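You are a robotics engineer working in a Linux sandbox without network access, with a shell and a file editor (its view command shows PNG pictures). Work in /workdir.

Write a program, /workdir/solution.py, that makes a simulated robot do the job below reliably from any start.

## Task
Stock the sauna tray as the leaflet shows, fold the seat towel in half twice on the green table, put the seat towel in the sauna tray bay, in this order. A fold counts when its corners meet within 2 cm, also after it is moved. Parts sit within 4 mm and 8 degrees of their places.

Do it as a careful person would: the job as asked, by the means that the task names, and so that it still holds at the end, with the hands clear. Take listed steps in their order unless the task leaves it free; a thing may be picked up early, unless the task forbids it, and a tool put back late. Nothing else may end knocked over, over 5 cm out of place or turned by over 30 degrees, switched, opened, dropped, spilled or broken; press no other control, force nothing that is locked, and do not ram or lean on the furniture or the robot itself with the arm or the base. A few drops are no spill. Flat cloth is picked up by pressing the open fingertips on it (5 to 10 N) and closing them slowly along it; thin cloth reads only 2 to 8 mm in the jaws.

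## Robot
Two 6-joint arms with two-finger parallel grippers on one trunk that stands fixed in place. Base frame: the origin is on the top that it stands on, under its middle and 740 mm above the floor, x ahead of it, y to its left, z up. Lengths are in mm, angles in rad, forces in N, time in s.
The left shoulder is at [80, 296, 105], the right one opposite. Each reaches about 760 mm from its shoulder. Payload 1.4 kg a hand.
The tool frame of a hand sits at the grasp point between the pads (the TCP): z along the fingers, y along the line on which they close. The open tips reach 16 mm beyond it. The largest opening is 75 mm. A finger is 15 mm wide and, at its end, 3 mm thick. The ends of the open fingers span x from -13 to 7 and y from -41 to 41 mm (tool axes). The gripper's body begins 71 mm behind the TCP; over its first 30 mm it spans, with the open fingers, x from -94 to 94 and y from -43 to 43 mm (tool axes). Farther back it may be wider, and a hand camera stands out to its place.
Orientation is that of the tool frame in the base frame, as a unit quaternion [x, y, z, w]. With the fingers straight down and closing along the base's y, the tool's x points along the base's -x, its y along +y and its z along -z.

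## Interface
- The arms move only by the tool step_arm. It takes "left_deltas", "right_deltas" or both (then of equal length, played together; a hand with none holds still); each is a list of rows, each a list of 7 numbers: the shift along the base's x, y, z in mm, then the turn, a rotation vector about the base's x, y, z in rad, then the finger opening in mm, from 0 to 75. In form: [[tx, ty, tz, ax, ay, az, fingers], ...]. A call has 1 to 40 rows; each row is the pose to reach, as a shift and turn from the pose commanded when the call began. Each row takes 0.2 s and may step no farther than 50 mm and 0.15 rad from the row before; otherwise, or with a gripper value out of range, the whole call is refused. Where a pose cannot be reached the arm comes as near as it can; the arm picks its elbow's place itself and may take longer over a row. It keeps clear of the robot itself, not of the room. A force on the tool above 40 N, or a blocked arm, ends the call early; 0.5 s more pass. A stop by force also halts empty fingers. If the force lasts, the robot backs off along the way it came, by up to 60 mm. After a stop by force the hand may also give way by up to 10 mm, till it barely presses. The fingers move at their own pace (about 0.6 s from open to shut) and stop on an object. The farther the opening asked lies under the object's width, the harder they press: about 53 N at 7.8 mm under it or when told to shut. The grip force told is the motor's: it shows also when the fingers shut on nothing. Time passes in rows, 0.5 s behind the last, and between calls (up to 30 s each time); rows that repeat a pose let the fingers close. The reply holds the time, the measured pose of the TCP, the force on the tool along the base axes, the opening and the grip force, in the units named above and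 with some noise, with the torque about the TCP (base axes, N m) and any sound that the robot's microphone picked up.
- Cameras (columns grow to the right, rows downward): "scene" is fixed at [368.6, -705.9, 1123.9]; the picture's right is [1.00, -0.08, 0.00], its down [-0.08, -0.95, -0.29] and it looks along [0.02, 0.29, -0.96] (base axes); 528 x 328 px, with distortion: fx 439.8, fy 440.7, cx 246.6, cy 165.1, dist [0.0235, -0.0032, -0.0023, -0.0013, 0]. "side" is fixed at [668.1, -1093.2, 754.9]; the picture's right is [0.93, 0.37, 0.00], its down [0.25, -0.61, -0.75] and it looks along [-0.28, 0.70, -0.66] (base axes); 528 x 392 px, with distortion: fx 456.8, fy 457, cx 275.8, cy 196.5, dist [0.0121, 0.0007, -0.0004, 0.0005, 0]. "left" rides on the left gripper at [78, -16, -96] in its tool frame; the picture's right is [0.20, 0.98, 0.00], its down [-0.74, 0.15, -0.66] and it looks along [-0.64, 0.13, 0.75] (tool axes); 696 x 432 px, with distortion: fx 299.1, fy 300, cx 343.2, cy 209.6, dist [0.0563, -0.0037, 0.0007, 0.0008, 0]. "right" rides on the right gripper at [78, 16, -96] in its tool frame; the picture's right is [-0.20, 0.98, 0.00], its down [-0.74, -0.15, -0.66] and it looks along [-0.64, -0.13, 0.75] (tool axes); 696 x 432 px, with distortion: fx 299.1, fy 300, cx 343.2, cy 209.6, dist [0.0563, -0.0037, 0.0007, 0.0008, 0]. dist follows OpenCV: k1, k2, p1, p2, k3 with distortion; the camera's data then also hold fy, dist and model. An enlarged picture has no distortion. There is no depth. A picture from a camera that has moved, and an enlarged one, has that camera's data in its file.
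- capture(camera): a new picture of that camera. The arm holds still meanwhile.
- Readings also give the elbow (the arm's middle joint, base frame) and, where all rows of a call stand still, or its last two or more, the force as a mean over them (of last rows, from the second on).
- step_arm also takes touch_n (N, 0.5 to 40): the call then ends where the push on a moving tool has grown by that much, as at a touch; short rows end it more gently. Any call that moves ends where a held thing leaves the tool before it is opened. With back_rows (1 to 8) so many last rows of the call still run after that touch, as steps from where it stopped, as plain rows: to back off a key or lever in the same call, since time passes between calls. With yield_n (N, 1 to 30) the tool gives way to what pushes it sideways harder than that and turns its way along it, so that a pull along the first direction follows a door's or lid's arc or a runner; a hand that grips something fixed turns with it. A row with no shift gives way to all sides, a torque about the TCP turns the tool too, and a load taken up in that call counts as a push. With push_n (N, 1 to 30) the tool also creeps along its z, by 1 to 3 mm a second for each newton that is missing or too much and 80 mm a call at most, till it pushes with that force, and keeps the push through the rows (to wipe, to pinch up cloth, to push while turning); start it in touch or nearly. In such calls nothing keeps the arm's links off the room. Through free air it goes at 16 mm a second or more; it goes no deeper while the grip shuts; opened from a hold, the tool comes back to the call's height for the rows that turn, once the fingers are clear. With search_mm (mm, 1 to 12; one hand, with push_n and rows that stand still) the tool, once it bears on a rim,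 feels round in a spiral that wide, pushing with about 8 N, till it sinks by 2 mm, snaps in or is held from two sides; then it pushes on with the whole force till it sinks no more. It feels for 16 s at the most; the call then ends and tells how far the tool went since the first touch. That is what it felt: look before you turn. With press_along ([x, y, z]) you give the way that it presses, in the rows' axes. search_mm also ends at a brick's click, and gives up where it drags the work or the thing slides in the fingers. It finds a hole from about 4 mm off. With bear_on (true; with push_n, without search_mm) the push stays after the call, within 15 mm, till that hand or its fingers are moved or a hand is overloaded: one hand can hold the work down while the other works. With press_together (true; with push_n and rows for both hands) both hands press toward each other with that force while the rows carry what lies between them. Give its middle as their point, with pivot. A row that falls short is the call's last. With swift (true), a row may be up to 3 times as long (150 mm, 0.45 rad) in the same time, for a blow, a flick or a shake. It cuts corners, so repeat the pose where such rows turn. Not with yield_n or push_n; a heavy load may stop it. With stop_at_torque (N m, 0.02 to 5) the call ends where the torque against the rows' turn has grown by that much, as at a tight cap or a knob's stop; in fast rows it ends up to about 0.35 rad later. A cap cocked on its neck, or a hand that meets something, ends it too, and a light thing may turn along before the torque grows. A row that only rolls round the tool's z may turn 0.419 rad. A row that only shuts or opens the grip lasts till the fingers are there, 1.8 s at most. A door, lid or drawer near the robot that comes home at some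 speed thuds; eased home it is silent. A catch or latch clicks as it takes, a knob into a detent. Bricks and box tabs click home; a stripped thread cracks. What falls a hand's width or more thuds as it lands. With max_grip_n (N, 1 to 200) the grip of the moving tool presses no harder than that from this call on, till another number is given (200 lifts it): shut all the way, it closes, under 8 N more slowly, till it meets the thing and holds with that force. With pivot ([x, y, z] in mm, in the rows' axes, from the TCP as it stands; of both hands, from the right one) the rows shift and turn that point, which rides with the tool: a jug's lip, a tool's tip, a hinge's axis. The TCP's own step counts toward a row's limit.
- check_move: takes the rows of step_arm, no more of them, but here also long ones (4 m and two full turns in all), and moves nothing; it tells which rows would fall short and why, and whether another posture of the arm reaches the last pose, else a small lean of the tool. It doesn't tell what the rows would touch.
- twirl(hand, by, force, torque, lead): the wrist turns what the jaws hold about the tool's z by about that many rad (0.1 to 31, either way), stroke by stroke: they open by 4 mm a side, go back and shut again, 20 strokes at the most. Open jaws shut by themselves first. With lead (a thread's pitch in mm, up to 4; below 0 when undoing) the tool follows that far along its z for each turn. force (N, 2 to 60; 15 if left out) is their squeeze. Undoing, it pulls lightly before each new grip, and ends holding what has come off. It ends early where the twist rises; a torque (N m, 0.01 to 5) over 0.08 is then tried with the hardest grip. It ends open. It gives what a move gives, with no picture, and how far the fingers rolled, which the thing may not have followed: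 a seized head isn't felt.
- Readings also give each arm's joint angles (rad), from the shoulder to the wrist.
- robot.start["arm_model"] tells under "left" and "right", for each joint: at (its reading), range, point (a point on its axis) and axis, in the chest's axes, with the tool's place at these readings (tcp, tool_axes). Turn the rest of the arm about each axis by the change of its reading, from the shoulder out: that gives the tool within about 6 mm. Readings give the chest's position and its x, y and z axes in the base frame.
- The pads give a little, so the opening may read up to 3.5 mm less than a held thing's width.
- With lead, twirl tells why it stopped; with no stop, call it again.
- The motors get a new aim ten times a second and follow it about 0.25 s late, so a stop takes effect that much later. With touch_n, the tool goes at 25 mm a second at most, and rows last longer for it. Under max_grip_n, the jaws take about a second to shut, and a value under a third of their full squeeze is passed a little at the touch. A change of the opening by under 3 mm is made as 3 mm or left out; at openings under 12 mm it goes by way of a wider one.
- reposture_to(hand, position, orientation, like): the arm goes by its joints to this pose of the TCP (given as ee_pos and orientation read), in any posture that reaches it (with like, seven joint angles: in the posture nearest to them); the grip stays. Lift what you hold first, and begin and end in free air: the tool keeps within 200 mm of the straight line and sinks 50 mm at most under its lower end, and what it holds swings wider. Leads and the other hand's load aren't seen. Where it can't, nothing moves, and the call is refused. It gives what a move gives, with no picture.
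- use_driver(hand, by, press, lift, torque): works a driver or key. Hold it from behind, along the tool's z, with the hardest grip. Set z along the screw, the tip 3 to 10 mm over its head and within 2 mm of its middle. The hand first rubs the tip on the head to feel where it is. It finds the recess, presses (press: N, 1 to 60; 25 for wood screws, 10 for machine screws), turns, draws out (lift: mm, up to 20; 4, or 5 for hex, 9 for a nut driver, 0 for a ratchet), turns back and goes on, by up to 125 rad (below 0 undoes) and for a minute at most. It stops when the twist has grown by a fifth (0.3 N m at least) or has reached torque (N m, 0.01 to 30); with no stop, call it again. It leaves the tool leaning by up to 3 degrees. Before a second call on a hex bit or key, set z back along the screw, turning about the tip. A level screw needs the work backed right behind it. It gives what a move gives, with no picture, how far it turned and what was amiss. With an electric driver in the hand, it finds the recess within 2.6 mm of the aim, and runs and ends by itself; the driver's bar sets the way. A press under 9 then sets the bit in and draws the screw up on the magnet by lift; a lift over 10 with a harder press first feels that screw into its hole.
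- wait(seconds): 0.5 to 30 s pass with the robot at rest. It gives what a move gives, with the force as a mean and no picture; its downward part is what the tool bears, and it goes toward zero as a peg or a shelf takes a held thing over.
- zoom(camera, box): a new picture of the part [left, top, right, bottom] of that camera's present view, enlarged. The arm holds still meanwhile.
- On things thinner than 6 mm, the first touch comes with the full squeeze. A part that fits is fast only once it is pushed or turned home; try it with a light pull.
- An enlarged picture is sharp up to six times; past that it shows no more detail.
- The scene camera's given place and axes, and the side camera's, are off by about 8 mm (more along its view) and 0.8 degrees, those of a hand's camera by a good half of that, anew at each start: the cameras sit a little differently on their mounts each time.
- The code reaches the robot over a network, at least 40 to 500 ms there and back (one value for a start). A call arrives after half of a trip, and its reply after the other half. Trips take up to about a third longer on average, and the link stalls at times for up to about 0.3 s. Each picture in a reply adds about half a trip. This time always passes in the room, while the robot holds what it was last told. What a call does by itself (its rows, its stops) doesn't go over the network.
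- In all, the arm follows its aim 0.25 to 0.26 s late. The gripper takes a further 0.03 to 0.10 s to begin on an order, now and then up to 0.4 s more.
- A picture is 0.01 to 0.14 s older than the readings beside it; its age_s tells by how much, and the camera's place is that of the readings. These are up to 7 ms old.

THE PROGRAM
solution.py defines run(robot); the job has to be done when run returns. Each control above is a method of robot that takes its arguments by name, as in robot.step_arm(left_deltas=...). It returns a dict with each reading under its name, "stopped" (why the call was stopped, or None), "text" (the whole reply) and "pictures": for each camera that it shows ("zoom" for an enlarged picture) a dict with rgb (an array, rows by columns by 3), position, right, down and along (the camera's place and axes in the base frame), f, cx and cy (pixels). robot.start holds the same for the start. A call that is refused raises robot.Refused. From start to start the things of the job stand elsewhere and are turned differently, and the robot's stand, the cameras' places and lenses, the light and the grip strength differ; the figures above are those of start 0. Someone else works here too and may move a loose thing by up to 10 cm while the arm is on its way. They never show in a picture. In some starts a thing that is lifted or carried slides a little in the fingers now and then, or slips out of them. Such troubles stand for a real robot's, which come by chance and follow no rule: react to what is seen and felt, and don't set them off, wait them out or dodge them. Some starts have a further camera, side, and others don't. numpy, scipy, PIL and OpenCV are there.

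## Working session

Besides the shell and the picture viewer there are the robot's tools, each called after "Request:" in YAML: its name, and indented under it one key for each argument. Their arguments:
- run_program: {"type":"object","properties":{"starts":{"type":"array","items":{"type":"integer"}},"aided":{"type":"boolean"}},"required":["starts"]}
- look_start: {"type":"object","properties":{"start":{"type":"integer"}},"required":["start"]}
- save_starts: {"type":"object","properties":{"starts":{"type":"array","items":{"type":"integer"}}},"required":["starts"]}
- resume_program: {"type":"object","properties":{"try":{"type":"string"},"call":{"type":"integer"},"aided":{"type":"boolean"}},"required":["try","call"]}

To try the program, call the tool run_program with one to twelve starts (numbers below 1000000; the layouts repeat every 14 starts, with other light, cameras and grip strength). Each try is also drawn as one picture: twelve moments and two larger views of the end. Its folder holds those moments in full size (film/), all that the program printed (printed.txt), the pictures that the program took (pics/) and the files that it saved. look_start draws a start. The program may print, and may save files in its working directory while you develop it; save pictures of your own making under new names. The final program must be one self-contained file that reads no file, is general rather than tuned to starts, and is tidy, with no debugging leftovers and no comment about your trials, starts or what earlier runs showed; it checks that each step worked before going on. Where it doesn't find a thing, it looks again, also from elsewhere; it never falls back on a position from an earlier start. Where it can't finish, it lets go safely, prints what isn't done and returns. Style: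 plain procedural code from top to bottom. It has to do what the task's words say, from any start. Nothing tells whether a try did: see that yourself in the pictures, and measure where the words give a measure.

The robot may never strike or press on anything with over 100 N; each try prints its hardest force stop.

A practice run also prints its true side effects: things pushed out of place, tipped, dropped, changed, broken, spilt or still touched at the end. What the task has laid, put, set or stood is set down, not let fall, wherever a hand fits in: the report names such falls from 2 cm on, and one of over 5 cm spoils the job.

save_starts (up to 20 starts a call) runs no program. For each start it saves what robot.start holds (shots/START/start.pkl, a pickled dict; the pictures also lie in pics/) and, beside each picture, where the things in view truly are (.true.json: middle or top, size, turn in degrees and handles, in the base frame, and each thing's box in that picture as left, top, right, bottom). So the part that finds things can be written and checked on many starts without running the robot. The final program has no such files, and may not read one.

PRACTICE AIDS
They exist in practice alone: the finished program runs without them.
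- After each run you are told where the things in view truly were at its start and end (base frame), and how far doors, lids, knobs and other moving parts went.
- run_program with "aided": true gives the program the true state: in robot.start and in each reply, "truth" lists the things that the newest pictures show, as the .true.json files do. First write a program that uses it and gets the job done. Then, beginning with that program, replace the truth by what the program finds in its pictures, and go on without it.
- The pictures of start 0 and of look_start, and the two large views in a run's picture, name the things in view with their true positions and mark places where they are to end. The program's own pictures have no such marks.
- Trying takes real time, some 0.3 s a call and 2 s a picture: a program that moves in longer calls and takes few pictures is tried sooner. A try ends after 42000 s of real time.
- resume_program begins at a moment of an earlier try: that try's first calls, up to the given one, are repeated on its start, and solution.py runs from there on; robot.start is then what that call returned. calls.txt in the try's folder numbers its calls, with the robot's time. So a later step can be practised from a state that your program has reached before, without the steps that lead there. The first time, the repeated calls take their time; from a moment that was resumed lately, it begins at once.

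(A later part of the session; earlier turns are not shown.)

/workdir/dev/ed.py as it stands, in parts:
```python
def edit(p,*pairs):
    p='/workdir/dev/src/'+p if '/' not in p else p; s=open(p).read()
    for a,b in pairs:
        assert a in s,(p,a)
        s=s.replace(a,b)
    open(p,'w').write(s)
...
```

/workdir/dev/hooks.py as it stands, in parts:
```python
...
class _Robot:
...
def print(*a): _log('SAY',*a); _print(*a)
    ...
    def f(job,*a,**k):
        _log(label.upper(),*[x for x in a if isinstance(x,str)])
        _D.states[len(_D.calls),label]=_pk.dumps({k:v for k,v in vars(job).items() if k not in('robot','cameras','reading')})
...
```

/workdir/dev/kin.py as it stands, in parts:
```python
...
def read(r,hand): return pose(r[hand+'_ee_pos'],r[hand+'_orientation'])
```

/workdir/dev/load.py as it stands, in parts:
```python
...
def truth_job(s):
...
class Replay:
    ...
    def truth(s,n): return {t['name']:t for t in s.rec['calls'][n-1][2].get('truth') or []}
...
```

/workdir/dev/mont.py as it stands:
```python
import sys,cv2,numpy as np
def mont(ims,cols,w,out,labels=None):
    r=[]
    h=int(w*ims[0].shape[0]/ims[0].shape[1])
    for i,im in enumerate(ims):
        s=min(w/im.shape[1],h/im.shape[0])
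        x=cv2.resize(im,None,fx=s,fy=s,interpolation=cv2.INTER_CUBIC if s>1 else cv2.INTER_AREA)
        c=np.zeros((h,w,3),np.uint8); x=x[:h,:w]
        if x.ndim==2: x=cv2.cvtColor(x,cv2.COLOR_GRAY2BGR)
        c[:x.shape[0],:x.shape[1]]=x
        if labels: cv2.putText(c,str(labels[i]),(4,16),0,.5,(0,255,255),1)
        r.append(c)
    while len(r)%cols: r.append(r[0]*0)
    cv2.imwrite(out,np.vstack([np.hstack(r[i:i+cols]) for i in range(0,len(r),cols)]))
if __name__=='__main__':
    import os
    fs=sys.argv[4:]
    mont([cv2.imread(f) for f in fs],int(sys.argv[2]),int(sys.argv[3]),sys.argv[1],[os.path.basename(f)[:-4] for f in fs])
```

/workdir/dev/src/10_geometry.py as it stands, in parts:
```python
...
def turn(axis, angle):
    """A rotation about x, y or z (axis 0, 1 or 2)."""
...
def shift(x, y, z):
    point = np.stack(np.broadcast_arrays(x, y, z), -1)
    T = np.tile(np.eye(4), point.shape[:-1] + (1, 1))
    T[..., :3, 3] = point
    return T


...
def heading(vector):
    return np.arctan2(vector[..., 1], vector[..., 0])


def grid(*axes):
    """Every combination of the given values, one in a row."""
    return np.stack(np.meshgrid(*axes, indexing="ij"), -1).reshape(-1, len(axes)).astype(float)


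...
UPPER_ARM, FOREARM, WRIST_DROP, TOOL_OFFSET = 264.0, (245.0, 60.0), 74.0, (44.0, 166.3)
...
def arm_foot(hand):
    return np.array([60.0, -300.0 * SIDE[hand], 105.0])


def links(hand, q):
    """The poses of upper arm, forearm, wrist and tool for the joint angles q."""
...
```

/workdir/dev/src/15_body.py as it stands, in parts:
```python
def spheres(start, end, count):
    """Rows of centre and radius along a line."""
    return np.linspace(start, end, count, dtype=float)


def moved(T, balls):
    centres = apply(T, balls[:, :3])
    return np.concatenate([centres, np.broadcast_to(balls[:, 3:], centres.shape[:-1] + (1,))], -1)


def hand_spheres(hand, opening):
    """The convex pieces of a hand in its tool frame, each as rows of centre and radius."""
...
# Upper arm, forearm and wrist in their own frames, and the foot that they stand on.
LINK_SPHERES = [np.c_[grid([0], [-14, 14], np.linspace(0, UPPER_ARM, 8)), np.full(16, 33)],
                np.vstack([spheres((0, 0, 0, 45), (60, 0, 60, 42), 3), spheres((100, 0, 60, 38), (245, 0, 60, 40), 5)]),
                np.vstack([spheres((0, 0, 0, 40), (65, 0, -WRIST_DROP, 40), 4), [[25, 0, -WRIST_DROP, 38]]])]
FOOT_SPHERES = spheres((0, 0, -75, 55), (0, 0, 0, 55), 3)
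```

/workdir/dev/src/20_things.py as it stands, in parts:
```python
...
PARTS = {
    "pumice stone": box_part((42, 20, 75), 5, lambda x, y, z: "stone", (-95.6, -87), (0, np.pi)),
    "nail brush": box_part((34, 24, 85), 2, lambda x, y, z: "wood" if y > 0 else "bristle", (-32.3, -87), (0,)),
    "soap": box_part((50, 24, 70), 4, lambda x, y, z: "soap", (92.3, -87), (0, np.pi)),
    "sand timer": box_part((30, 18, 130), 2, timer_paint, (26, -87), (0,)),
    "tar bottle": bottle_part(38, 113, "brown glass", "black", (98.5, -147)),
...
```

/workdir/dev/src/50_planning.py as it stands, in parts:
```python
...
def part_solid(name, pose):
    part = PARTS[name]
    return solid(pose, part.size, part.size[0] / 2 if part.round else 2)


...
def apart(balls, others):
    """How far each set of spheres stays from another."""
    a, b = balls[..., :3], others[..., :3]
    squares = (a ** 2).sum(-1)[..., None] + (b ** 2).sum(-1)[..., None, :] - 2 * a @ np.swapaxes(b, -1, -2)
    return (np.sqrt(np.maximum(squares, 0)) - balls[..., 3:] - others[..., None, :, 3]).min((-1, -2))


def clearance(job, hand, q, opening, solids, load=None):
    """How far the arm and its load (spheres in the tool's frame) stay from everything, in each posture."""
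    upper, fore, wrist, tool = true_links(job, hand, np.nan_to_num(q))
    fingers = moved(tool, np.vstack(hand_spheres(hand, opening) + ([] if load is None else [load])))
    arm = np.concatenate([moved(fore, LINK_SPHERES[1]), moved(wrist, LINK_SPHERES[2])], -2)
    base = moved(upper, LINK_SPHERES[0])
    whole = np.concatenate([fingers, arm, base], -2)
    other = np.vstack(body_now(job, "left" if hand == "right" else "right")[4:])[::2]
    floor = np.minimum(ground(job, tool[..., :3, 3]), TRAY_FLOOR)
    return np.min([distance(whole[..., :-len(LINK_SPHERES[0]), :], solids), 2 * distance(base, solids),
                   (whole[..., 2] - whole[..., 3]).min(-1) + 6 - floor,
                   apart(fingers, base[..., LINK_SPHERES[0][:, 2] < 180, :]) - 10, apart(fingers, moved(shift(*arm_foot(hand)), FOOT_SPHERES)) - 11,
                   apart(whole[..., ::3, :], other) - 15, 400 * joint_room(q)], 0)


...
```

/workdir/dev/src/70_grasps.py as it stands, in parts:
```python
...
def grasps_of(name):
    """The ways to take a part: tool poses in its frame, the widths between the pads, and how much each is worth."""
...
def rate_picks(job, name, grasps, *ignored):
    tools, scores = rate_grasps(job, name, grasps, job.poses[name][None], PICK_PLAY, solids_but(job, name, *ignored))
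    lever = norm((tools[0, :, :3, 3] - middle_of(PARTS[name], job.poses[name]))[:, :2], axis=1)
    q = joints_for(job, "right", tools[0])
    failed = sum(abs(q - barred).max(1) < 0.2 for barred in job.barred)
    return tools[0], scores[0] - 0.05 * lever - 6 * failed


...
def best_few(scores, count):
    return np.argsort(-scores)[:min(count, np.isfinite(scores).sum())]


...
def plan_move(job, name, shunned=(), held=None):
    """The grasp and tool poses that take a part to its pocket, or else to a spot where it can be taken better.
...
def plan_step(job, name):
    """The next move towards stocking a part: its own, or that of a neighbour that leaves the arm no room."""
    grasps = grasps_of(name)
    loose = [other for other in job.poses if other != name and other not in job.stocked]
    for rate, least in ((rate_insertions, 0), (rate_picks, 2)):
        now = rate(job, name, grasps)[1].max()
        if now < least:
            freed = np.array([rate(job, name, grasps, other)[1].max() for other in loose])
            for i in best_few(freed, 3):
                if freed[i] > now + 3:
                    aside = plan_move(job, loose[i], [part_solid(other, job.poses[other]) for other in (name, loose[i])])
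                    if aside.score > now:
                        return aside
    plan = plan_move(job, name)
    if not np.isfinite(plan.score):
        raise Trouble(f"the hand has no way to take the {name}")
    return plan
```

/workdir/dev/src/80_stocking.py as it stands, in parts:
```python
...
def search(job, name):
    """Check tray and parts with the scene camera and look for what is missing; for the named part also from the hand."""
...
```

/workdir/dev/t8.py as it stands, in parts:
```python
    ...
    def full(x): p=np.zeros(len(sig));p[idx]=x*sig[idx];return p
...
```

```bash
cd /workdir && cat dev/src/80_stocking.py
```

```text
# ---------------------------------------------------------------- stocking the tray

GRIP_FORCE = 55
POCKET_DEPTH = TRAY_SIZE[2] - TRAY_FLOOR


def share_in_sight(view, thing, pose):
    return in_sight(view, project(view, apply(pose, thing.skin[:, :3]))).mean()


def sight(job, view, name):
    """A loose part's pose in a view, or None if it is not where it was. In deep shade its outline has to do."""
    part, pose = PARTS[name], job.poses[name]
    view = hide_parts(job, view, pose)
    doubt = resting_doubt(part, pose, 4, 0.1) + doubt_about(pose, view.pose, 1, 0.003)
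    outlined, _, share = fit_edges(view, part, pose, pose, doubt, 7)
    by_outline = SimpleNamespace(pose=outlined, share=share, colour=colour_scores(view, part, outlined[None])[0])
    found = max(by_outline, locate(view, part, pose, doubt), key=merit)
    return found.pose if found.share > 0.62 or (merit(found) > 0.7 and found.colour > 0.15) else None


def park(job, hand):
    travel(job, hand, PARKED[hand])


def face(job, hand, point, near, far):
    """Take a hand's camera to a nearby view of the point, as much from above as can be."""
    outward = (point - arm_foot(hand)) * [1, 1, 0]
    postures = viewpoints(job, hand, point + unit(outward) * max(220 - norm(outward), 0), near, far)
    slant = true_links(job, hand, postures)[3][:, 2, 2]
    effort = abs(postures - joints_now(job, hand)).sum(1) + abs(postures[:, 4:] - [np.pi / 2, 0]).sum(1) + 3 * slant
    effort += job.rng.uniform(0, 0.6, len(effort))
    travel(job, hand, postures[effort.argmin()])


def check_parts(job, camera):
    """Forget the places of loose parts that should be in the camera's view and are not."""
    view = look(job, camera)
    for name, pose in list(job.poses.items()):
        close = norm(pose[:3, 3] - view.pose[:3, 3]) < 1.8 * view.pose[2, 3]
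        if name not in job.stocked and close and share_in_sight(hide_parts(job, view, pose), PARTS[name], pose) > 0.7:
            found = sight(job, view if camera in SIDE else look(job, camera, around(PARTS[name], pose, 30)), name)
            if found is None:
                del job.poses[name]
            elif camera in SIDE:
                job.poses[name] = found


def search(job, name):
    """Check tray and parts with the scene camera and look for what is missing; for the named part also from the hand."""
    park(job, "right")
    tray = find_tray(job)
    if norm(around(TRAY, tray, 0) - around(TRAY, job.tray, 0), axis=1).max() > 12:
        move_tray(job, tray)
    check_parts(job, "scene")
    if len(job.poses) < len(PARTS):
        find_parts(job, "scene")
    for bearing, reach in ((0, 280), (-0.4, 500), (-0.7, 300), (0.7, 300), (0.2, 480), (1.6, 300), (-0.9, 450)):
        if name not in job.poses:
            face(job, "right", arm_foot("right") * [1, 1, 0] + reach * turn(2, bearing)[:3, 0], 280, 380)
            find_parts(job, "right")
    if name not in job.poses:
        raise Trouble(f"the {name} is not to be seen")


def look_over(job, name):
    """Check the loose parts from above the named one, and look anew for those that are not in their places."""
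    for _ in range(3):
        if name not in job.poses:
            search(job, name)
        face(job, "right", middle_of(PARTS[name], job.poses[name]), 230, 300)
        known = len(job.poses)
        check_parts(job, "right")
        if len(job.poses) < len(PARTS):
            find_parts(job, "right")
        if len(job.poses) >= known and name in job.poses:
            return
        search(job, name)


def load_pose(job):
    return tool_now(job, "right") @ job.load.held


def tool_for(job, pose):
    """The tool's pose that gives the held part this pose."""
    return pose @ inv(job.load.held)


def slid(job):
    """How much lower the held part is thought to hang than when it was taken."""
    return max((tool_now(job, "right") @ (job.load.taken - job.load.held))[2, 3], 0)


def see_load(job):
    """Note how far the held part has slid down in the fingers, if it clearly has."""
    part, tool, pose = PARTS[job.load.name], tool_now(job, "right"), load_pose(job)
    view = hide_parts(job, look(job, "right"), pose)
    view.scale = view.lens[0, 0] / 130
    downward = [-tool[2, :3], job.load.down] if -tool[2, :3] @ job.load.down < 0.95 else [-tool[2, :3]]
    slides, scores = [length * down * [1, 0, 1] for down in downward for length in range(0, 57, 4)], []
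    for slide in slides:
        pose = tool @ shift(*slide) @ job.load.held
        pose, _, share = fit_edges(view, part, pose, pose, doubt_about(pose, tool, 1, 0.005), 3)
        score = share + colour_scores(view, part, pose[None])[0] + edge_scores(view, outline(view, part, pose), pose[None], 1)[0]
        scores.append(score - 0.2 * (norm(slide) > 5) - 0.08 * (norm(slide) > 0))
    job.load.held, job.load.down = shift(*slides[np.argmax(scores)]) @ job.load.held, downward[0]


def lower(job, hand, *goals, step=3.5):
    """Go gently through these poses till the hand meets something. Tells whether it did."""
    return play(job, paced({hand: straight(job, hand, *goals)}, step), touch_n=7) is not None


def lift(job, hand, height, step=12):
    follow(job, {hand: straight(job, hand, shift(0, 0, height) @ tool_now(job, hand))}, step)


def take(job, plan):
    """Grasp a part and lift it."""
    name, part, opening = plan.name, PARTS[plan.name], min(plan.width + PICK_PLAY, 75)
    job.poses[name] = plan.pick @ inv(plan.grasp)
    travel(job, "right", joints_for(job, "right", backed_off(plan.pick, 55)), opening)
    pose = sight(job, look(job, "right"), name)
    if pose is None or norm(around(part, pose, 0) - around(part, job.poses[name], 0), axis=1).max() > 14:
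        del job.poses[name]
        raise Trouble(f"the {name} is no longer where it was")
    follow(job, {"right": straight(job, "right", backed_off(pose @ plan.grasp, 40))}, 15)
    del job.poses[name]
    follow(job, {"right": straight(job, "right", pose @ plan.grasp)}, 10)
    settle(job, "right", pose @ plan.grasp, 1.5, 2)
    if norm((tool_now(job, "right") - pose @ plan.grasp)[:3, 3]) > 7:
        job.barred.append(joints_for(job, "right", plan.pick))
        let_go(job, opening)
        raise Trouble(f"the hand did not get down to the {name}")
    set_fingers(job, "right", [0] * 3, max_grip_n=GRIP_FORCE)
    tool = tool_now(job, "right")
    held = shift(0, -middle_of(part, inv(tool) @ pose)[1], 0) @ inv(tool) @ pose
    job.load = SimpleNamespace(name=name, width=plan.width, held=held, taken=held, down=-tool[2, :3])
    if not holding(job):
        job.barred.append(joints_for(job, "right", plan.pick))
        let_go(job, opening)
        raise Trouble(f"the fingers missed the {name}")
    lift(job, "right", 38)
    see_load(job)


def let_go(job, opening):
    """Open the fingers and draw them back as far as the arm reaches."""
    job.load = None
    set_fingers(job, "right", [min(opening, 75)] * 2)
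    path = joints_for(job, "right", backed_off(tool_now(job, "right"), np.arange(0, 56, 5)))
    follow(job, {"right": path[:max(2, np.cumprod(joint_room(path) > -0.02).sum())]}, 12)


def carry(job, goal):
    """Bring the held part over a pose, high enough to allow for its sliding down on the way, and look at it there."""
    part = PARTS[job.load.name]
    points = apply(job.load.held, np.vstack([part.skin[::7, :3], part.pieces[0][::19]]))
    height, lean = grid([58, 46, 34, 22, 14], [0, 0.15, 0.3]).T
    tool = tool_for(job, goal)
    outward = shift(*tool[:3, 3]) @ turn(2, heading(tool[:3, 3] - arm_foot("right")))
    postures = joints_for(job, "right", shift(0, 0, height) @ outward @ turn(1, -lean) @ inv(outward) @ tool)
    room = clearance(job, "right", postures, job.load.width, solids_but(job), np.c_[points, np.full(len(points), 2)])
    best = (np.minimum(room, 16) + 0.2 * height - 10 * lean).argmax()
    points = np.vstack([points, points - tool[2, :3] * np.clip(room[best] - 12, 0, 25)])
    travel(job, "right", postures[best], load=np.c_[points, np.full(len(points), 2)])
    see_load(job)


def set_down(job, rest):
    """Put the held part on the table."""
    carry(job, rest)
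    lower(job, "right", *tool_for(job, shift(0, 0, [20, -15 - slid(job)]) @ rest), step=4)
    job.poses[job.load.name] = flattened(job, job.load.name, load_pose(job))
    let_go(job, job.load.width + PICK_PLAY)


def move_tray(job, tray):
    job.tray, change = level(tray), level(tray) @ inv(job.tray)
    job.poses.update({name: change @ job.poses[name] for name in job.stocked})


def see_tray(job):
    """The tray's pose as the hand's camera sees it past the held part."""
    view = hide_parts(job, look(job, "right"))
    for piece in PARTS[job.load.name].pieces:
        hide(view, apply(load_pose(job), piece))
    doubt = doubt_about(job.tray, view.pose, 1.5, 0.005) + resting_doubt(TRAY, job.tray, 1.5, 0.008)
    tray, _, share = fit_edges(view, TRAY, job.tray, job.tray, doubt, 7)
    if share < 0.3 and in_sight(view, project(view, apply(tray, TRAY.edges[:, :3]))).sum() > 80:
        raise Trouble("the tray is no longer where it was")
    return tray


def tipped(part, side, stages):
    """Poses of a part over its seat as it leans towards a corner.

    A stage gives the share of the lean, how far the corner is inside the walls, and how far under the rim.
    """
    lean = np.cross([0, 0, 1], side * (0.2 if part.round else np.minimum(4.5 / part.size, 0.17)))
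    corner = side * part.size / 2
    poses = [to_pose([*corner - inset * side + [0, 0, POCKET_DEPTH - sunk], *share * lean]) for share, inset, sunk in stages]
    return poses @ shift(*-corner)


def roomiest_sides(job, seated):
    """The corners towards which the held part can lean over its pocket, those with the most room first."""
    part = PARTS[job.load.name]
    sides = rings([(1, 0)], 8) if part.round else grid([-1, 1], [-1, 1], [0])
    tools = tool_for(job, seated @ [tipped(part, side, [(1, 4, -6), (1, -4, 4)]) for side in sides])
    top = apply(job.load.held, part.pieces[0][part.pieces[0][:, 2] > 40])
    room = clearance(job, "right", joints_for(job, "right", tools), job.load.width, solids_but(job), np.c_[top, 0 * top[:, 0]]).min(1)
    return sides[np.argsort(-room)][:(room > min(room.max() - 1, 6)).sum()]


def tip_in(job, seat, side):
    """Dip the held part into its pocket by a corner, draw it against the walls, right it and lower it.

    Gives how deep it went in, or 0 if it strayed from the pocket.
    """
    part, seated, doubtful = PARTS[job.load.name], job.tray @ seat, slid(job)
    high, low, dipped = tipped(part, side, [(1, 4.5, -11), (1, 4.5, -5), (1, 4.5, 13 + doubtful)])
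    if not lower(job, "right", tool_for(job, seated @ high), step=5):
        seated = see_tray(job) @ seat
        lower(job, "right", *tool_for(job, seated @ [low, dipped]), step=3)
    beyond = POCKET_DEPTH - apply(inv(seated) @ load_pose(job), side[None] * part.size / 2)[0, 2] - 3.5
    felt = beyond if beyond < 4 else min(beyond, doubtful)
    job.load.held = inv(tool_now(job, "right")) @ shift(0, 0, felt) @ load_pose(job)
    stages = [(1, 1, 3), (1, -3, 3), (1, -6, 3.5), *np.linspace((0.8, -6, 4), (0, -6, 6), 6), (0, -4, 7), (0, -2, 7), (0, -1, 7)]
    poses = tool_for(job, shift(0, 0, felt - beyond) @ seated @ tipped(part, side, stages))
    play(job, {"right": reachable(job, "right", poses)}, touch_n=22)
    for drop, step in ((7, 2), (32, 3.5), (14, 3.5)):
        lower(job, "right", shift(0, 0, -drop) @ tool_now(job, "right"), step=step)
        *aside, height = (inv(seated) @ load_pose(job))[:3, 3]
        if norm(aside) > 9 or not 4 < height < POCKET_DEPTH - 5:
            break
    return (POCKET_DEPTH - height) * (norm(aside) < 9)


def seat_merits(job, view, name):
    """How well the view shows the part standing in its pocket, and standing on the rim."""
    part, pose, merits = PARTS[name], pocket_pose(job, name), []
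    view = hide_parts(job, view, pose)
    view.floor, view.scale = TRAY_SIZE[2] + 2, view.lens[0, 0] / norm((pose - view.pose)[:3, 3])
    for height in (0, POCKET_DEPTH):
        raised = shift(0, 0, height) @ pose
        raised, _, share = fit_edges(view, part, raised, raised, doubt_about(raised, raised, (2.5, 2.5, 1.5), 0.02), 6)
        merits.append(share + colour_scores(view, part, raised[None])[0] + edge_scores(view, outline(view, part, raised), raised[None], 1)[0])
    return merits


def check_pocket(job, name):
    """Look at a part's pocket, from up to three places, and note whether the part stands in it."""
    pose, merits = pocket_pose(job, name), []
    job.poses[name] = pose
    for reach in (200, 260, 320):
        face(job, "right", middle_of(PARTS[name], pose), reach, reach + 60)
        merits.append(seat_merits(job, look(job, "right", around(PARTS[name], pose, 45)), name))
        seated, raised = np.mean(merits, 0)
        if seated > max(1.0, raised + 0.15) or seated < 0.4:
            break
    job.stocked = [other for other in job.stocked if other != name]
    if seated > max(0.8, raised):
        job.stocked.append(name)
    else:
        del job.poses[name]


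def insert(job, rest):
    """Stand the held part in its pocket."""
    name, seat = job.load.name, inv(job.tray) @ rest
    carry(job, shift(0, 0, POCKET_DEPTH) @ rest)
    for attempt in range(4):
        sides = roomiest_sides(job, job.tray @ seat)
        if tip_in(job, seat, sides[attempt % len(sides)]) > POCKET_DEPTH - 8:
            let_go(job, job.load.width + RELEASE_PLAY)
            return check_pocket(job, name)
        lift(job, "right", max(TRAY_SIZE[2] - load_pose(job)[2, 3], 0) + 14, 8)
    raise Trouble(f"the {name} does not go into its pocket")


def recover(job, name):
    """After trouble, get the hand clear, put down what it holds, and look at everything again."""
    over_pocket = job.load and norm((load_pose(job) - pocket_pose(job, job.load.name))[:2, 3]) < 60
    if not holding(job):
        job.load = None
    for height in (40, 20):
        raised = joints_for(job, "right", shift(0, 0, height) @ tool_now(job, "right"))
        if tool_now(job, "right")[2, 3] < 140 and joint_room(raised) > 0:
            play(job, paced({"right": np.array([joints_now(job, "right"), raised])}, 10))
    if job.load:
        plan = plan_move(job, job.load.name, [part_solid(job.load.name, pocket_pose(job, job.load.name))], job.load.held)
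        if not np.isfinite(plan.score):
            raise Trouble(f"there is no place to put down the {job.load.name}")
        set_down(job, plan.rest)
    elif over_pocket:
        check_pocket(job, name)
    search(job, name)


def stock(job, name):
    """Get a part into its pocket, by way of other moves if need be."""
    troubled = False
    for _ in range(12):
        try:
            if troubled:
                recover(job, name)
            if name in job.stocked:
                return
            look_over(job, name)
            plan, troubled = plan_step(job, name), False
            take(job, plan)
            (insert if plan.pocket else set_down)(job, plan.rest)
        except Trouble as trouble:
            print(f"Trying again: {trouble}.")
            troubled = True
        if name in job.stocked:
            return
    raise Trouble(f"the {name} could not be stocked")
```

```bash
cd /workdir && cat dev/load.py | head -60 && cat dev/t12.py && python - <<'E'
import pickle,re,collections
d=pickle.load(open('runs/019_start8/self.pkl','rb'))
c=collections.Counter(re.sub(r'[-\d.]+','#',t)[:200] for q,o,t in d)
for k,v in c.most_common(10): print(v,k)
E
```

```text
import glob,pickle,sys,json,time
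sys.path.insert(0,'/workdir/dev')
for _f in sorted(glob.glob('/workdir/dev/src/*.py')): exec(compile(open(_f).read(),_f,'exec'))
from mont import mont
np.set_printoptions(precision=2,suppress=True,linewidth=170)
NAMES={'pumice stone':'pumice stone','nail brush':'nail brush','soap':'tar soap bar','sand timer':'sauna sand timer','tar bottle':'tar shampoo bottle','birch bottle':'birch scent bottle','honey bottle':'sauna honey bottle','lotion bottle':'lotion bottle'}
TRUE_TRAY=shift(502,-502,0)@turn(2,-np.pi/4)
def true_pose(t):
    return shift(*t['centre'])@turn(2,np.radians(t['yaw']))@turn(0,-np.radians(t['tilt']))@shift(0,0,-t['size'][2]/2)
def bgr(v): return np.clip(v.rgb[:,:,::-1],0,255).astype(np.uint8).copy()
def dots(im,u,c=(0,0,255),r=1):
    for p in np.reshape(u,(-1,2)):
        if abs(p).max()<5000: cv2.circle(im,(int(p[0]*16),int(p[1]*16)),r*12,c,-1,cv2.LINE_AA,4)
def pic(r): return list(r['pictures'].values())[0]
DATA=sorted(glob.glob('/workdir/runs/009_*/log.pkl'))
def truth_job(s):
    S=pickle.load(open(f'/workdir/shots/{s}/start.pkl','rb'));tr={}
    for f in glob.glob(f'/workdir/shots/{s}/**/*.true.json',recursive=True):
        d=json.load(open(f));tr.update({t['name']:t for t in (d if isinstance(d,list) else d['things'])})
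    job=SimpleNamespace(reading=S,arms={},poses={},fixtures={},tray=TRUE_TRAY,rng=np.random.default_rng(0),truth=tr)
    for h in SIDE: job.arms[h]=SimpleNamespace(errors=np.zeros(15),mount=inv(links(h,joints_now(job,h))[3])@make_view(S['pictures'][h]).pose,opening=75.)
    job.fixtures['trunk']=solid(np.eye(4),(110,110,2000),55)
    job.fixtures['wall']=solid(shift(332,332,-100)@turn(2,-np.pi/4)@shift(0,200,0),(4000,400,2000))
    lf=tr.get('leaflet',{'centre':[730,-230],'yaw':-45});job.leaflet=shift(*lf['centre'][:2],0)@turn(2,np.radians(lf['yaw']))@shift(0,-96.5,0)@turn(0,LEAFLET_LEAN)
    job.fixtures['leaflet']=solid(job.leaflet@shift(0,40,-30),LEAFLET.size+[0,80,30])
    job.stocked=[];job.barred=[];job.load=None;job.towel=solid(shift(*tr['seat towel']['centre'][:2],0),(190,190,55),95)
    job.table=apply(shift(375,-191,0)@turn(2,-np.pi/4),np.array([[-640,-340,0],[640,-340,0],[640,340,0],[-640,340,0.]]))[:,:2]
    for n in PARTS:
        if NAMES[n] in tr: job.poses[n]=true_pose(tr[NAMES[n]])
    return job
class Replay:
    """Gives the recorded replies of a try in order."""
    class Refused(Exception): pass
    def __init__(s,folder,at=0):
        s.folder='/workdir/runs/'+folder; s.rec=pickle.load(open(s.folder+'/rec.pkl','rb')); s.start=s.rec['start']; s.i=at
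        s.files={int(f.split('/')[-1].split('_')[0]):f for f in glob.glob(s.folder+'/pics/*.png')}
        mine=[i+1 for i,c in enumerate(s.rec['calls']) if c[2]['pictures']]
        s.file=dict(zip(mine,[s.files[k] for k in sorted(s.files) if k>0][-len(mine):]))
        s.looks={e[1]:e for e in s.rec['events'] if e[0]=='look'}
    def reply(s,n):
        r=dict(s.rec['calls'][n-1][2]); r['pictures']={c:dict(p,rgb=cv2.imread(s.file[n])[:,:,::-1]) for c,p in r['pictures'].items()}
        return r
    def __getattr__(s,name):
        def call(**kw):
            s.i+=1
            if s.i>len(s.rec['calls']) or s.rec['calls'][s.i-1][0]!=name: raise EOFError((s.i,name))
            return s.reply(s.i)
        return call
    def view(s,n):
        v=make_view(pic(s.reply(n))); e=s.looks[n]; v.pose=e[3]; v.scale=e[4]; v.call=n; v.camera=e[2]
        v.hidden=np.unpackbits(e[5])[:v.hidden.size].reshape(v.hidden.shape); return v
    def truth(s,n): return {t['name']:t for t in s.rec['calls'][n-1][2].get('truth') or []}
    def job(s,n):
        """The job as last saved at or before call n, with the readings of call n."""
        key=[k for k in s.rec['states'] if k[0]<=n][-1]
        job=SimpleNamespace(**pickle.loads(s.rec['states'][key])); job.robot=s; s.i=n
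        job.reading=([s.start]+[c[2] for c in s.rec['calls'][:n] if 'left_ee_pos' in c[2]])[-1]
        job.cameras={c:make_view(pic(s.reply(i+1))) for i,c in enumerate(('scene','left','right'))}
        return job
    def overlay(s,n):
exec(open('dev/load.py').read())
for s in map(int,sys.argv[1:]):
    job=truth_job(s);out=[];job.stocked=[]
    for name in PARTS:
        for k in range(5):
            t0=time.time()
            try: p=plan_step(job,name)
            except Trouble: out.append(name[:4]+' NONE');break
            G=p.grasp
            if name in list(PARTS)[:4] or p.score<5 or not p.pocket: out.append('%s%s %.0f t%d h%d w%d%s'%(p.name[:4],'' if p.pocket else '*',p.score,np.degrees(np.arctan2(G[2,0]*-1,-G[2,2])),G[2,3],p.width,' %.0fs'%(time.time()-t0) if time.time()-t0>2 else ''))
            job.poses[p.name]=p.rest
            if p.pocket: break
        job.poses[name]=pocket_pose(job,name);job.stocked.append(name)
    print(s,' | '.join(out),flush=True)
87 right hand would fall short: row #, # (row #: joint # at its end (# is at the shoulder); short by # mm and # rad; another posture of the arm reaches the last pose)
82 right hand would fall short: row #, # (row #: joint # at its end (# is at the shoulder); short by # mm and # rad; no clear posture reaches the last pose from here; it does with the tool turned by [#, 
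73 right hand would fall short: row # (row #: joint # at its end (# is at the shoulder); short by # mm and # rad; another posture of the arm reaches the last pose)
64 right hand would fall short: row #, #, # (row #: joint # at its end (# is at the shoulder); short by # mm and # rad; no clear posture reaches the last pose from here)
63 every row is in reach
44 right hand would fall short: row #, # (row #: joint # at its end (# is at the shoulder); short by # mm and # rad; no clear posture reaches the last pose from here)
32 right hand would fall short: row #, #, # (row #: joint # at its end (# is at the shoulder); short by # mm and # rad; no clear posture reaches the last pose from here; it does with the tool turned by [
29 right hand would fall short: row # (row #: the arm would meet the robot's body; short by # mm and # rad; no clear posture reaches the last pose from here; it does with the tool turned by [#, #, #] rad
15 right hand would fall short: row #, #, # (row #: joint # at its end (# is at the shoulder); short by # mm and # rad; another posture of the arm reaches the last pose)
6 right hand would fall short: row # (row #: the arm would meet the robot's body; short by # mm and # rad; no clear posture reaches the last pose from here)
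```

```bash
cd /workdir && cat > dev/t22.py <<'E'
exec(open('dev/load.py').read())
import re
d=pickle.load(open('runs/019_start8/self.pkl','rb'))
rows=[]
for q,o,t in d:
    m=re.search(r'short: row ([\d, ]+) \(row (\d): ([^;]*); short by ([\d.]+) mm',t)
    if not m: st='ok'
    else:
        L=[int(x) for x in m.group(1).split(',')]
        if 3 not in L: st='ok'
        elif 'body' in m.group(3) and m.group(2)=='3': st='body'
        else: st='other'
    up,fo,wr,tool=links('right',q)
    H=hand_spheres('right',o)
    foot=moved(shift(*arm_foot('right')),FOOT_SPHERES); U=moved(up,LINK_SPHERES[0])
    ds=[[apart(moved(tool,h),X) for h in H] for X in (U,foot)]
    rows.append((st,np.array(ds),q,o,t,tool,float(m.group(4)) if m else 0))
import collections
print(collections.Counter(r[0] for r in rows))
for st in ('body','ok'):
    R=[r for r in rows if r[0]==st]; R.sort(key=lambda r:r[1].min()*(1 if st=='ok' else -1))
    print(st)
    for r in R[:26]:
        k=np.unravel_index(r[1].argmin(),r[1].shape)
        print('up %.0f(%d) foot %.0f(%d)'%(r[1][0].min(),r[1][0].argmin(),r[1][1].min(),r[1][1].argmin()),'short',r[6],'tcp',(r[5][:3,3]-arm_foot('right')*[1,1,0]).round(0),'q',r[2])
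E
python dev/t22.py
```

```text
Counter({'ok': 235, 'other': 230, 'body': 35})
body
up 22(3) foot 21(3) short 12.0 tcp [81. 98. 39.] q [ 0.86 -0.62  2.57  1.05  1.33 -1.02]
up 17(6) foot 23(6) short 3.0 tcp [111.  11.  65.] q [ 0.28 -0.58  2.46  1.19  1.51 -0.72]
up 17(1) foot 15(1) short 8.0 tcp [102.  14.  84.] q [ 0.13 -0.75  2.44  1.28  1.76  0.8 ]
up 14(1) foot 14(1) short 6.0 tcp [101.  56.  78.] q [ 0.83 -0.82  2.5   1.24  2.02  1.12]
up 11(6) foot 7(6) short 20.0 tcp [112. -13.  43.] q [-0.14 -0.72  2.59  1.09  1.35 -0.87]
up 6(6) foot 6(6) short 3.0 tcp [142.  73.  32.] q [ 0.53 -0.2   2.38  0.96  1.57 -0.22]
up 11(3) foot 5(3) short 33.0 tcp [94. 60. 26.] q [ 0.64 -0.65  2.63  1.07  1.39 -1.1 ]
up 2(6) foot 9(6) short 6.0 tcp [121.  35.  78.] q [ 0.32 -0.61  2.42  1.16  1.46 -0.56]
up 1(6) foot 2(6) short 7.0 tcp [130. 136.  35.] q [ 0.79 -0.42  2.51  0.74  1.45 -0.36]
up 1(6) foot 9(6) short 7.0 tcp [ 93. -76.  65.] q [-0.57 -0.54  2.44  1.15  1.52 -0.55]
up 2(3) foot 0(3) short 21.0 tcp [64. 74. 71.] q [ 0.93 -0.74  2.49  1.26  1.42 -0.85]
up 2(3) foot -0(3) short 25.0 tcp [82. 15. 84.] q [ 0.27 -0.79  2.45  1.34  1.45 -0.69]
up 2(6) foot -0(6) short 9.0 tcp [151.  43.  54.] q [ 0.29 -0.49  2.46  0.97  1.46 -0.48]
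up -1(6) foot -1(6) short 9.0 tcp [134. -18.  30.] q [-0.14 -0.59  2.6   0.93  1.39 -0.72]
up 1(1) foot -2(1) short 30.0 tcp [ 89. -24.  75.] q [-0.23 -0.81  2.49  1.31  1.81  1.  ]
up -4(6) foot -1(6) short 12.0 tcp [128.  85.  71.] q [ 0.6  -0.49  2.39  1.04  1.51 -0.28]
up 1(6) foot -4(6) short 11.0 tcp [147. -79.  48.] q [-0.48 -0.38  2.43  0.92  1.53 -0.21]
up -4(6) foot -3(6) short 15.0 tcp [159.  84.  29.] q [ 0.46 -0.45  2.55  0.75  1.43 -0.42]
up -5(6) foot 11(6) short 11.0 tcp [108. -68.  88.] q [-0.53 -0.53  2.34  1.2   1.55 -0.18]
up -4(6) foot -5(6) short 12.0 tcp [130.  92.  68.] q [ 0.53 -0.64  2.49  0.96  1.35 -0.55]
up 2(6) foot -6(6) short 20.0 tcp [74. 76. 58.] q [ 0.61 -0.87  2.58  1.16  1.26 -0.85]
up -6(1) foot -6(1) short 23.0 tcp [62. 66. 70.] q [ 0.85 -0.84  2.52  1.27  1.77  0.79]
up -5(6) foot -6(6) short 21.0 tcp [ 90. 112.  30.] q [ 0.98 -0.33  2.47  0.95  1.55 -0.38]
up -6(6) foot -0(3) short 33.0 tcp [85.  1. 81.] q [-0.09 -0.92  2.49  1.31  1.36 -0.67]
up -7(6) foot 0(6) short 5.0 tcp [127. -28.  88.] q [-0.21 -0.67  2.4   1.14  1.6   0.12]
up -5(6) foot -8(6) short 17.0 tcp [144.  69.  74.] q [ 0.43 -0.56  2.42  1.    1.49 -0.27]
ok
up -8(6) foot 13(0) short 46.0 tcp [ 78. -14.  79.] q [-0.28 -0.31  2.35  1.37  1.55  0.08]
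up -8(6) foot -2(6) short 39.0 tcp [ 86. -24.  27.] q [-0.48 -0.39  2.56  1.08  1.54  0.29]
up -6(6) foot -3(6) short 0 tcp [98.  3. 62.] q [ 0.01 -0.76  2.53  1.17  1.65  0.35]
up 11(6) foot -6(0) short 48.0 tcp [80. 14. 41.] q [-0.34  0.23  2.35  1.3   1.38  0.21]
up -4(6) foot 18(2) short 53.0 tcp [ 94. -33.  35.] q [ 0.01  0.15  2.32  1.24  1.72 -0.22]
up 5(6) foot -4(0) short 64.0 tcp [73. 31. 29.] q [-0.05 -0.01  2.46  1.18  1.43  0.26]
up -1(6) foot -4(6) short 0 tcp [ 95. -55.  44.] q [-0.57 -0.67  2.57  1.06  1.64  0.39]
up -3(6) foot 18(2) short 60.0 tcp [86. 38. 85.] q [ 0.72 -0.07  2.25  1.44  1.68 -0.21]
up -3(6) foot 35(2) short 26.0 tcp [102.  20.  87.] q [ 0.35 -0.34  2.29  1.34  1.61 -0.22]
up -2(6) foot 8(0) short 45.0 tcp [79. 12. 70.] q [-0.06 -0.18  2.35  1.36  1.51  0.15]
up -1(6) foot 24(6) short 15.0 tcp [114. -16.  73.] q [-0.2  -0.35  2.34  1.24  1.56  0.11]
up -1(6) foot 23(2) short 46.0 tcp [95. 31. 71.] q [ 0.68 -0.04  2.28  1.37  1.71 -0.27]
up -1(6) foot 24(6) short 3.0 tcp [125.   7.  81.] q [ 0.07 -0.36  2.3   1.23  1.57 -0.04]
up -1(6) foot 21(2) short 102.0 tcp [ 69. -62.  66.] q [-0.55  0.06  2.26  1.38  1.64 -0.11]
up -0(6) foot 24(2) short 45.0 tcp [ 95. -28.  93.] q [ 0.01 -0.19  2.25  1.43  1.67 -0.28]
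up 1(6) foot 16(3) short 29.0 tcp [100.  -9.  21.] q [ 0.88  0.26  2.5   1.13  1.98 -0.41]
up 1(6) foot 34(6) short 13.0 tcp [109.  15.  93.] q [ 0.1  -0.43  2.29  1.31  1.57  0.08]
up 1(6) foot 25(2) short 37.0 tcp [90. -9. 50.] q [-0.05  0.17  2.27  1.34  1.59 -0.02]
up 1(6) foot 11(6) short 0 tcp [117.  44.  84.] q [ 0.34 -0.59  2.39  1.17  1.61  0.19]
up 2(6) foot 13(6) short 15.0 tcp [107.   3.  41.] q [-0.14 -0.28  2.44  1.13  1.53  0.25]
up 9(6) foot 2(6) short 0 tcp [93. 52. 61.] q [ 0.64 -0.9   2.58  1.13  1.79  0.58]
up 2(6) foot 35(2) short 112.0 tcp [65. 77. 82.] q [ 0.93 -0.06  2.22  1.41  1.59 -0.05]
up 2(6) foot 27(6) short 39.0 tcp [108.  32.  33.] q [ 0.33  0.07  2.3   1.19  1.59 -0.03]
up 2(6) foot 17(2) short 54.0 tcp [ 86. -26.  47.] q [-0.11  0.24  2.26  1.35  1.65 -0.09]
up 3(6) foot 4(6) short 0 tcp [116. 118.  47.] q [ 0.8  -0.52  2.51  0.86  1.65  0.27]
up 3(6) foot 15(2) short 109.0 tcp [ 73. -70.  41.] q [-0.32  0.25  2.28  1.3   1.77 -0.23]
```

```bash
cd /workdir && cat > dev/t23.py <<'E'
exec(open('dev/t22.py').read().split("import collections")[0])
R=[r for r in rows if r[0]!='other']
q=np.array([r[2] for r in R]); y=np.array([r[0]=='body' for r in R]); short=np.array([r[6] for r in R])*y
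up,fo,wr,tool=links('right',q)
P=[np.array([moved(tool[i],hand_spheres('right',R[i][3])[k]) for i in range(len(R))]) for k in range(8)]
foot=moved(shift(*arm_foot('right')),FOOT_SPHERES); U=moved(up,LINK_SPHERES[0])
for k in range(8):
    print(k,'ok min: foot',[round(apart(P[k],foot[j:j+1])[~y].min()) for j in range(3)],'upper',[round(apart(P[k],U[:,[j,j+8]])[~y].min()) for j in range(8)])
yawf=shift(*arm_foot('right'))@turn(2,q[:,0])
F=np.concatenate([P[k] for k in (0,1,2,3,4,5,7)],1); C=P[6]
def dist(x):
    rf,rs,sx,sy,sz,ru,cam,sy0=x
    S=moved(yawf,np.array([[sx,sy0+t*sy,sz,rs] for t in(-1,-.5,0,.5,1)]))
    Fo=moved(shift(*arm_foot('right')),spheres((0,0,-85,rf),(0,0,-50,rf),3))
    Uu=moved(up,np.c_[grid([0],[-14,14],np.linspace(60,264,8)),np.full(16,ru)])
    A=np.concatenate([F,C+[0,0,0,cam]],1)
    return np.minimum(np.minimum(apart(A,S),apart(A,Fo)),apart(A,Uu))
def loss(x):
    d=dist(x); return (np.where(y,np.maximum(d+0.5*short,0),np.maximum(-d,0))**2).sum()+0.001*((x-[50,50,20,20,0,30,0,0])**2).sum()
from scipy.optimize import minimize
for s in range(3):
    x0=np.array([45,55,20,15,0,28,-3,0.])+np.random.default_rng(s).normal(size=8)*5
    r=minimize(loss,x0,method='Powell',options=dict(maxfev=1500)); d=dist(r.x)
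    print(r.x,r.fun,'body max',np.sort(d[y])[-5:],'ok min',np.sort(d[~y])[:5])
E
python dev/t23.py
```

```text
0 ok min: foot [-6, 4, 10] upper [8, 36, 60, 91, 124, 160, 196, 232]
1 ok min: foot [11, 11, 6] upper [6, 20, 39, 67, 100, 134, 170, 206]
2 ok min: foot [15, 18, 23] upper [22, 42, 67, 98, 132, 167, 202, 238]
3 ok min: foot [16, 17, 16] upper [19, 31, 52, 78, 108, 141, 176, 211]
4 ok min: foot [35, 27, 10] upper [12, 25, 44, 66, 94, 126, 159, 194]
5 ok min: foot [69, 64, 43] upper [49, 60, 74, 92, 113, 134, 158, 183]
6 ok min: foot [41, 18, -4] upper [3, -8, -7, -8, 9, 37, 70, 104]
7 ok min: foot [67, 38, 13] upper [19, 7, 14, 15, 32, 55, 85, 118]
[49.2  57.93 16.62 -0.   -2.39 39.43 -8.27  1.35] 547.7134911024403 body max [-0.97  1.11  3.48  4.39  4.96] ok min [-9.51 -7.17 -5.09 -4.6  -4.47]
[49.2  59.04 16.33  0.   -4.48 39.41 -8.23  1.21] 541.1126822762484 body max [-0.7   0.1   3.46  4.36  4.65] ok min [-9.53 -7.22 -6.28 -5.06 -4.26]
[49.2  59.54 15.67 -0.   -4.46 39.56 -8.4   1.17] 540.5087029861438 body max [-0.53  0.25  3.48  4.39  4.78] ok min [-9.51 -7.33 -6.14 -4.76 -4.29]
```

```bash
cd /workdir && cat dev/ed.py && python - <<'E'
exec(open('dev/ed.py').read())
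edit('15_body',("LINK_SPHERES = [np.c_[grid([0], [-14, 14], np.linspace(0, UPPER_ARM, 8)), np.full(16, 33)],","LINK_SPHERES = [np.vstack([[0, 0, 0, 54], np.c_[grid([0], [-14, 14], np.linspace(38, UPPER_ARM, 7)), np.full(14, 33)]]),"))
edit('50_planning',("apart(fingers, base[..., LINK_SPHERES[0][:, 2] < 180, :]) - 10, apart(fingers, moved(shift(*arm_foot(hand)), FOOT_SPHERES)) - 11,","apart(fingers, base[..., LINK_SPHERES[0][:, 2] < 180, :]) - 2,\n                   apart(fingers, moved(shift(*arm_foot(hand)), FOOT_SPHERES)) + 3,"))
E
cat > dev/t24.py <<'E'
exec(open('dev/t22.py').read().split("import collections")[0])
R=[r for r in rows if r[0]!='other']; y=np.array([r[0]=='body' for r in R])
d=[]
for r in R:
    up,fo,wr,tool=links('right',r[2]); f=moved(tool,np.vstack(hand_spheres('right',r[3])))
    d.append(min(apart(f,moved(up,LINK_SPHERES[0]))-2,apart(f,moved(shift(*arm_foot('right')),FOOT_SPHERES))+3))
d=np.array(d); print(np.sort(d[y])[-8:],np.sort(d[~y])[:30])
E
python dev/t24.py; python dev/t12.py 6 8
```

```text
def edit(p,*pairs):
    p='/workdir/dev/src/'+p if '/' not in p else p; s=open(p).read()
    for a,b in pairs:
        assert a in s,(p,a)
        s=s.replace(a,b)
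    open(p,'w').write(s)
def swap(p,start,end,new):
    p='/workdir/dev/src/'+p; s=open(p).read()
    a=s.index(start); b=s.index(end,a+1) if end else len(s)
    open(p,'w').write(s[:a]+new+s[b:])
[ 0.24  4.25  7.84  9.28 12.04 14.76 15.07 19.58] [-10.49  -9.58  -8.49  -6.1   -5.1   -4.51  -3.73  -3.46  -2.88  -2.84  -2.79  -2.74  -2.68  -2.25  -1.49  -1.06  -1.04  -1.01  -0.53  -0.43  -0.25  -0.11   0.5    0.69
   0.69   0.98   0.99   1.05   1.09   1.16]
6 pumi NONE | nail 9 t12 h77 w24 | soap* 9 t0 h46 w50 | soap 8 t30 h62 w24 | sand* 6 t90 h74 w30 | sand* 8 t66 h66 w30 | sand 14 t36 h74 w18
8 pumi NONE | nail 7 t-17 h77 w34 | soap* 9 t0 h54 w50 | soap 8 t30 h62 w24 | sand* 7 t90 h74 w30 | sand* 9 t66 h66 w30 | sand 14 t30 h82 w18Traceback (most recent call last):
  File "<stdin>", line 2, in <module>
  File "<string>", line 2, in edit
FileNotFoundError: [Errno 2] No such file or directory: '/workdir/dev/src/15_body'
```

```bash
cd /workdir && python - <<'E'
exec(open('dev/ed.py').read())
edit('15_body.py',("LINK_SPHERES = [np.c_[grid([0], [-14, 14], np.linspace(0, UPPER_ARM, 8)), np.full(16, 33)],","LINK_SPHERES = [np.vstack([[0, 0, 0, 54], np.c_[grid([0], [-14, 14], np.linspace(38, UPPER_ARM, 7)), np.full(14, 33)]]),"))
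edit('50_planning.py',("apart(fingers, base[..., LINK_SPHERES[0][:, 2] < 180, :]) - 10, apart(fingers, moved(shift(*arm_foot(hand)), FOOT_SPHERES)) - 11,","apart(fingers, base[..., LINK_SPHERES[0][:, 2] < 180, :]) - 2,\n                   apart(fingers, moved(shift(*arm_foot(hand)), FOOT_SPHERES)) + 3,"))
E
python dev/t24.py; python dev/t12.py 6 8
```

```text
[-8.55 -6.77 -4.39 -3.8  -0.73  0.19  0.42  3.15] [-14.27 -12.23 -11.22 -10.42  -9.57  -9.31  -9.24  -8.53  -7.32  -6.89  -6.88  -6.11  -6.08  -5.68  -5.11  -4.6   -4.04  -3.81  -3.61  -3.54  -3.44  -3.44  -3.29  -2.84
  -2.79  -2.74  -2.64  -2.25  -2.25  -1.83]
6 pumi NONE | nail 9 t12 h77 w24 | soap* 9 t0 h46 w50 | soap 8 t30 h62 w24 | sand* 6 t90 h74 w30 | sand* 8 t66 h66 w30 | sand 14 t36 h74 w18
8 pumi* 5 t-23 h27 w42 | pumi 15 t6 h59 w20 | nail 7 t-17 h77 w34 | soap* 9 t0 h54 w50 | soap 8 t30 h62 w24 | sand* 6 t90 h74 w30 | sand* 7 t72 h74 w30 | sand 14 t24 h82 w18
```

```bash
cd /workdir && cat > dev/t25.py <<'E'
exec(open('dev/load.py').read())
for s in (6,8):
    job=truth_job(s)
    for n,p in job.poses.items(): print(s,n,p[:3,3],np.degrees(heading(p[:3,0])).round())
    print('towel',job.truth['seat towel']['centre'])
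    name='pumice stone'; g=grasps_of(name)
    for ign in [(),('towel',),tuple(n for n in PARTS if n!=name)]:
        t,sc=rate_picks(job,name,g,*ign); print(ign[:1],np.sort(sc)[-5:],np.isfinite(sc).sum())
E
python dev/t25.py; ls shots/6/pics
```

```text
6 pumice stone [ 159.  -283.     0.5] -147.0
6 nail brush [ 330.  -333.     0.5] -30.0
6 soap [ 298. -384.    0.] 28.0
6 sand timer [ 438.72 -306.24    9.  ] -35.0
6 tar bottle [ 371.  -255.     0.5] -62.0
6 birch bottle [ 248. -354.    0.] -20.0
6 honey bottle [ 198. -441.    0.] 47.0
6 lotion bottle [ 395.  -372.     0.5] 45.0
towel [230.0, -108.0, 20.0]
() [-inf -inf -inf -inf -inf] 0
('towel',) [3.02 4.88 5.38 5.64 6.3 ] 10
('nail brush',) [ 6.03  6.04  6.21  9.54 11.72] 19
8 pumice stone [ 154.  -278.     0.5] 53.0
8 nail brush [ 403.  -198.     0.5] -158.0
8 soap [ 173. -437.    0.] 120.0
8 sand timer [ 407.49 -317.91    9.  ] -51.0
8 tar bottle [ 317.  -431.     0.5] 14.0
8 birch bottle [ 232. -488.    0.] -176.0
8 honey bottle [ 282. -367.    0.] -59.0
8 lotion bottle [ 381.  -381.     0.5] -130.0
towel [223.0, -124.0, 20.0]
() [-inf -inf -inf -inf 3.93] 1
('towel',) [ -inf  -inf  -inf -0.21  3.93] 2
('nail brush',) [ 7.69  7.74  7.81  8.46 13.85] 18
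000_left.json
000_left.png
000_left.true.json
000_right.json
000_right.png
000_right.true.json
000_scene.json
000_scene.png
000_scene.true.json
000_side.json
000_side.png
000_side.true.json
```

```bash
cd /workdir && python - <<'E'
exec(open('dev/ed.py').read())
edit('70_grasps.py',('''        if now < least:
            freed = np.array([rate(job, name, grasps, other)[1].max() for other in loose])
            for i in best_few(freed, 3):
                if freed[i] > now + 3:
                    aside = plan_move(job, loose[i], [part_solid(other, job.poses[other]) for other in (name, loose[i])])
                    if aside.score > now:
                        return aside
''','''        enough = min(rate(job, name, grasps, *loose)[1].max() - 1, 7) if now < least else now
        if enough > now + 2:
            in_the_way = set(loose)
            for other in loose:
                if rate(job, name, grasps, *in_the_way - {other})[1].max() > enough:
                    in_the_way.remove(other)
            for other in sorted(in_the_way):
                aside = plan_move(job, other, [part_solid(each, job.poses[each]) for each in (name, other)])
                if aside.score > now:
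                    return aside
'''))
E
(python dev/t12.py 6 8 0 1 2 3 4 > tmp/a.txt &  python dev/t12.py 5 7 9 10 11 12 13 > tmp/b.txt; wait); cat tmp/a.txt tmp/b.txt
```

```text
6 birc* 15 t12 h58 w29 31s | hone* 11 t6 h48 w41 18s | soap* 13 t36 h46 w24 3s | pumi* 10 t-41 h35 w42 3s | pumi 15 t0 h59 w20 | nail 15 t12 h61 w24 | soap 7 t30 h62 w24 | sand* 7 t90 h82 w30 4s | sand* 9 t66 h66 w30 | sand 11 t18 h82 w18
8 pumi* 5 t-23 h27 w42 | pumi 15 t6 h59 w20 | nail 7 t-17 h77 w34 | soap* 9 t0 h54 w50 2s | soap 8 t30 h62 w24 | sand* 6 t90 h74 w30 4s | sand* 7 t72 h74 w30 | sand 14 t24 h82 w18
0 pumi 15 t0 h59 w20 | nail 15 t18 h61 w24 | soap* 10 t0 h62 w24 2s | soap 8 t30 h62 w24 | sand* 7 t90 h74 w30 4s | sand* 8 t72 h82 w30 | sand 14 t30 h82 w18
1 pumi 14 t24 h67 w20 | nail* 14 t0 h53 w24 2s | nail 15 t12 h61 w24 | soap 6 t30 h62 w24 | sand* 4 t138 h74 w30 4s | sand* 6 t90 h74 w30 | sand* 9 t54 h66 w30 | sand 14 t24 h82 w18 | hone 5 t-5 h48 w41
2 pumi 15 t0 h59 w20 | nail 7 t-17 h77 w34 | soap 6 t30 h62 w24 | sand* 3 t132 h58 w30 | sand* 6 t72 h74 w30 | sand 14 t30 h74 w18
3 pumi 15 t0 h59 w20 | nail 15 t12 h61 w24 | soap* 10 t0 h46 w24 | soap 8 t30 h62 w24 | sand* 7 t90 h74 w30 | sand* 9 t66 h66 w30 | sand 14 t24 h74 w18 | loti* 15 t0 h63 w34 22s
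4 pumi 15 t0 h59 w20 | nail 15 t12 h61 w24 | soap 7 t30 h62 w24 | sand* 5 t90 h66 w30 | sand* 8 t66 h66 w30 | sand 14 t24 h82 w18
5 pumi 15 t0 h59 w20 | nail 14 t30 h69 w24 | soap 7 t30 h62 w24 | sand* 4 t90 h66 w30 3s | sand* 8 t-41 h66 w30 | sand 15 t24 h82 w18
7 pumi 12 t6 h67 w20 | nail 12 t12 h77 w24 | soap 7 t30 h62 w24 | sand* 7 t84 h106 w30 | sand 15 t24 h82 w18 | hone* 9 t-35 h32 w41 15s
9 pumi 15 t12 h59 w20 | nail* 13 t42 h53 w34 | nail 15 t12 h61 w24 | soap 5 t30 h62 w24 | sand* 5 t90 h82 w30 2s | sand* 8 t66 h66 w30 | sand 14 t24 h74 w18
10 pumi 11 t0 h59 w20 | nail 14 t12 h77 w24 | soap 5 t30 h62 w24 | sand* 6 t90 h74 w30 3s | sand* 8 t66 h66 w30 | sand 14 t30 h74 w18
11 pumi 11 t6 h67 w42 | nail 15 t12 h61 w24 | soap 7 t30 h62 w24 | sand* 8 t72 h82 w30 | sand 15 t24 h82 w18
12 pumi* 12 t-35 h27 w20 3s | pumi 15 t0 h59 w20 | nail 7 t30 h53 w24 | soap 7 t30 h62 w24 | sand* 7 t90 h74 w30 3s | sand* 9 t72 h82 w30 | sand 14 t24 h74 w18 | hone 5 t-5 h48 w41
13 pumi 15 t0 h59 w20 | nail* 13 t0 h53 w34 2s | nail 14 t12 h61 w24 | soap 6 t30 h62 w24 | sand* 7 t90 h74 w30 4s | sand* 9 t72 h82 w30 | sand 14 t24 h74 w18
```

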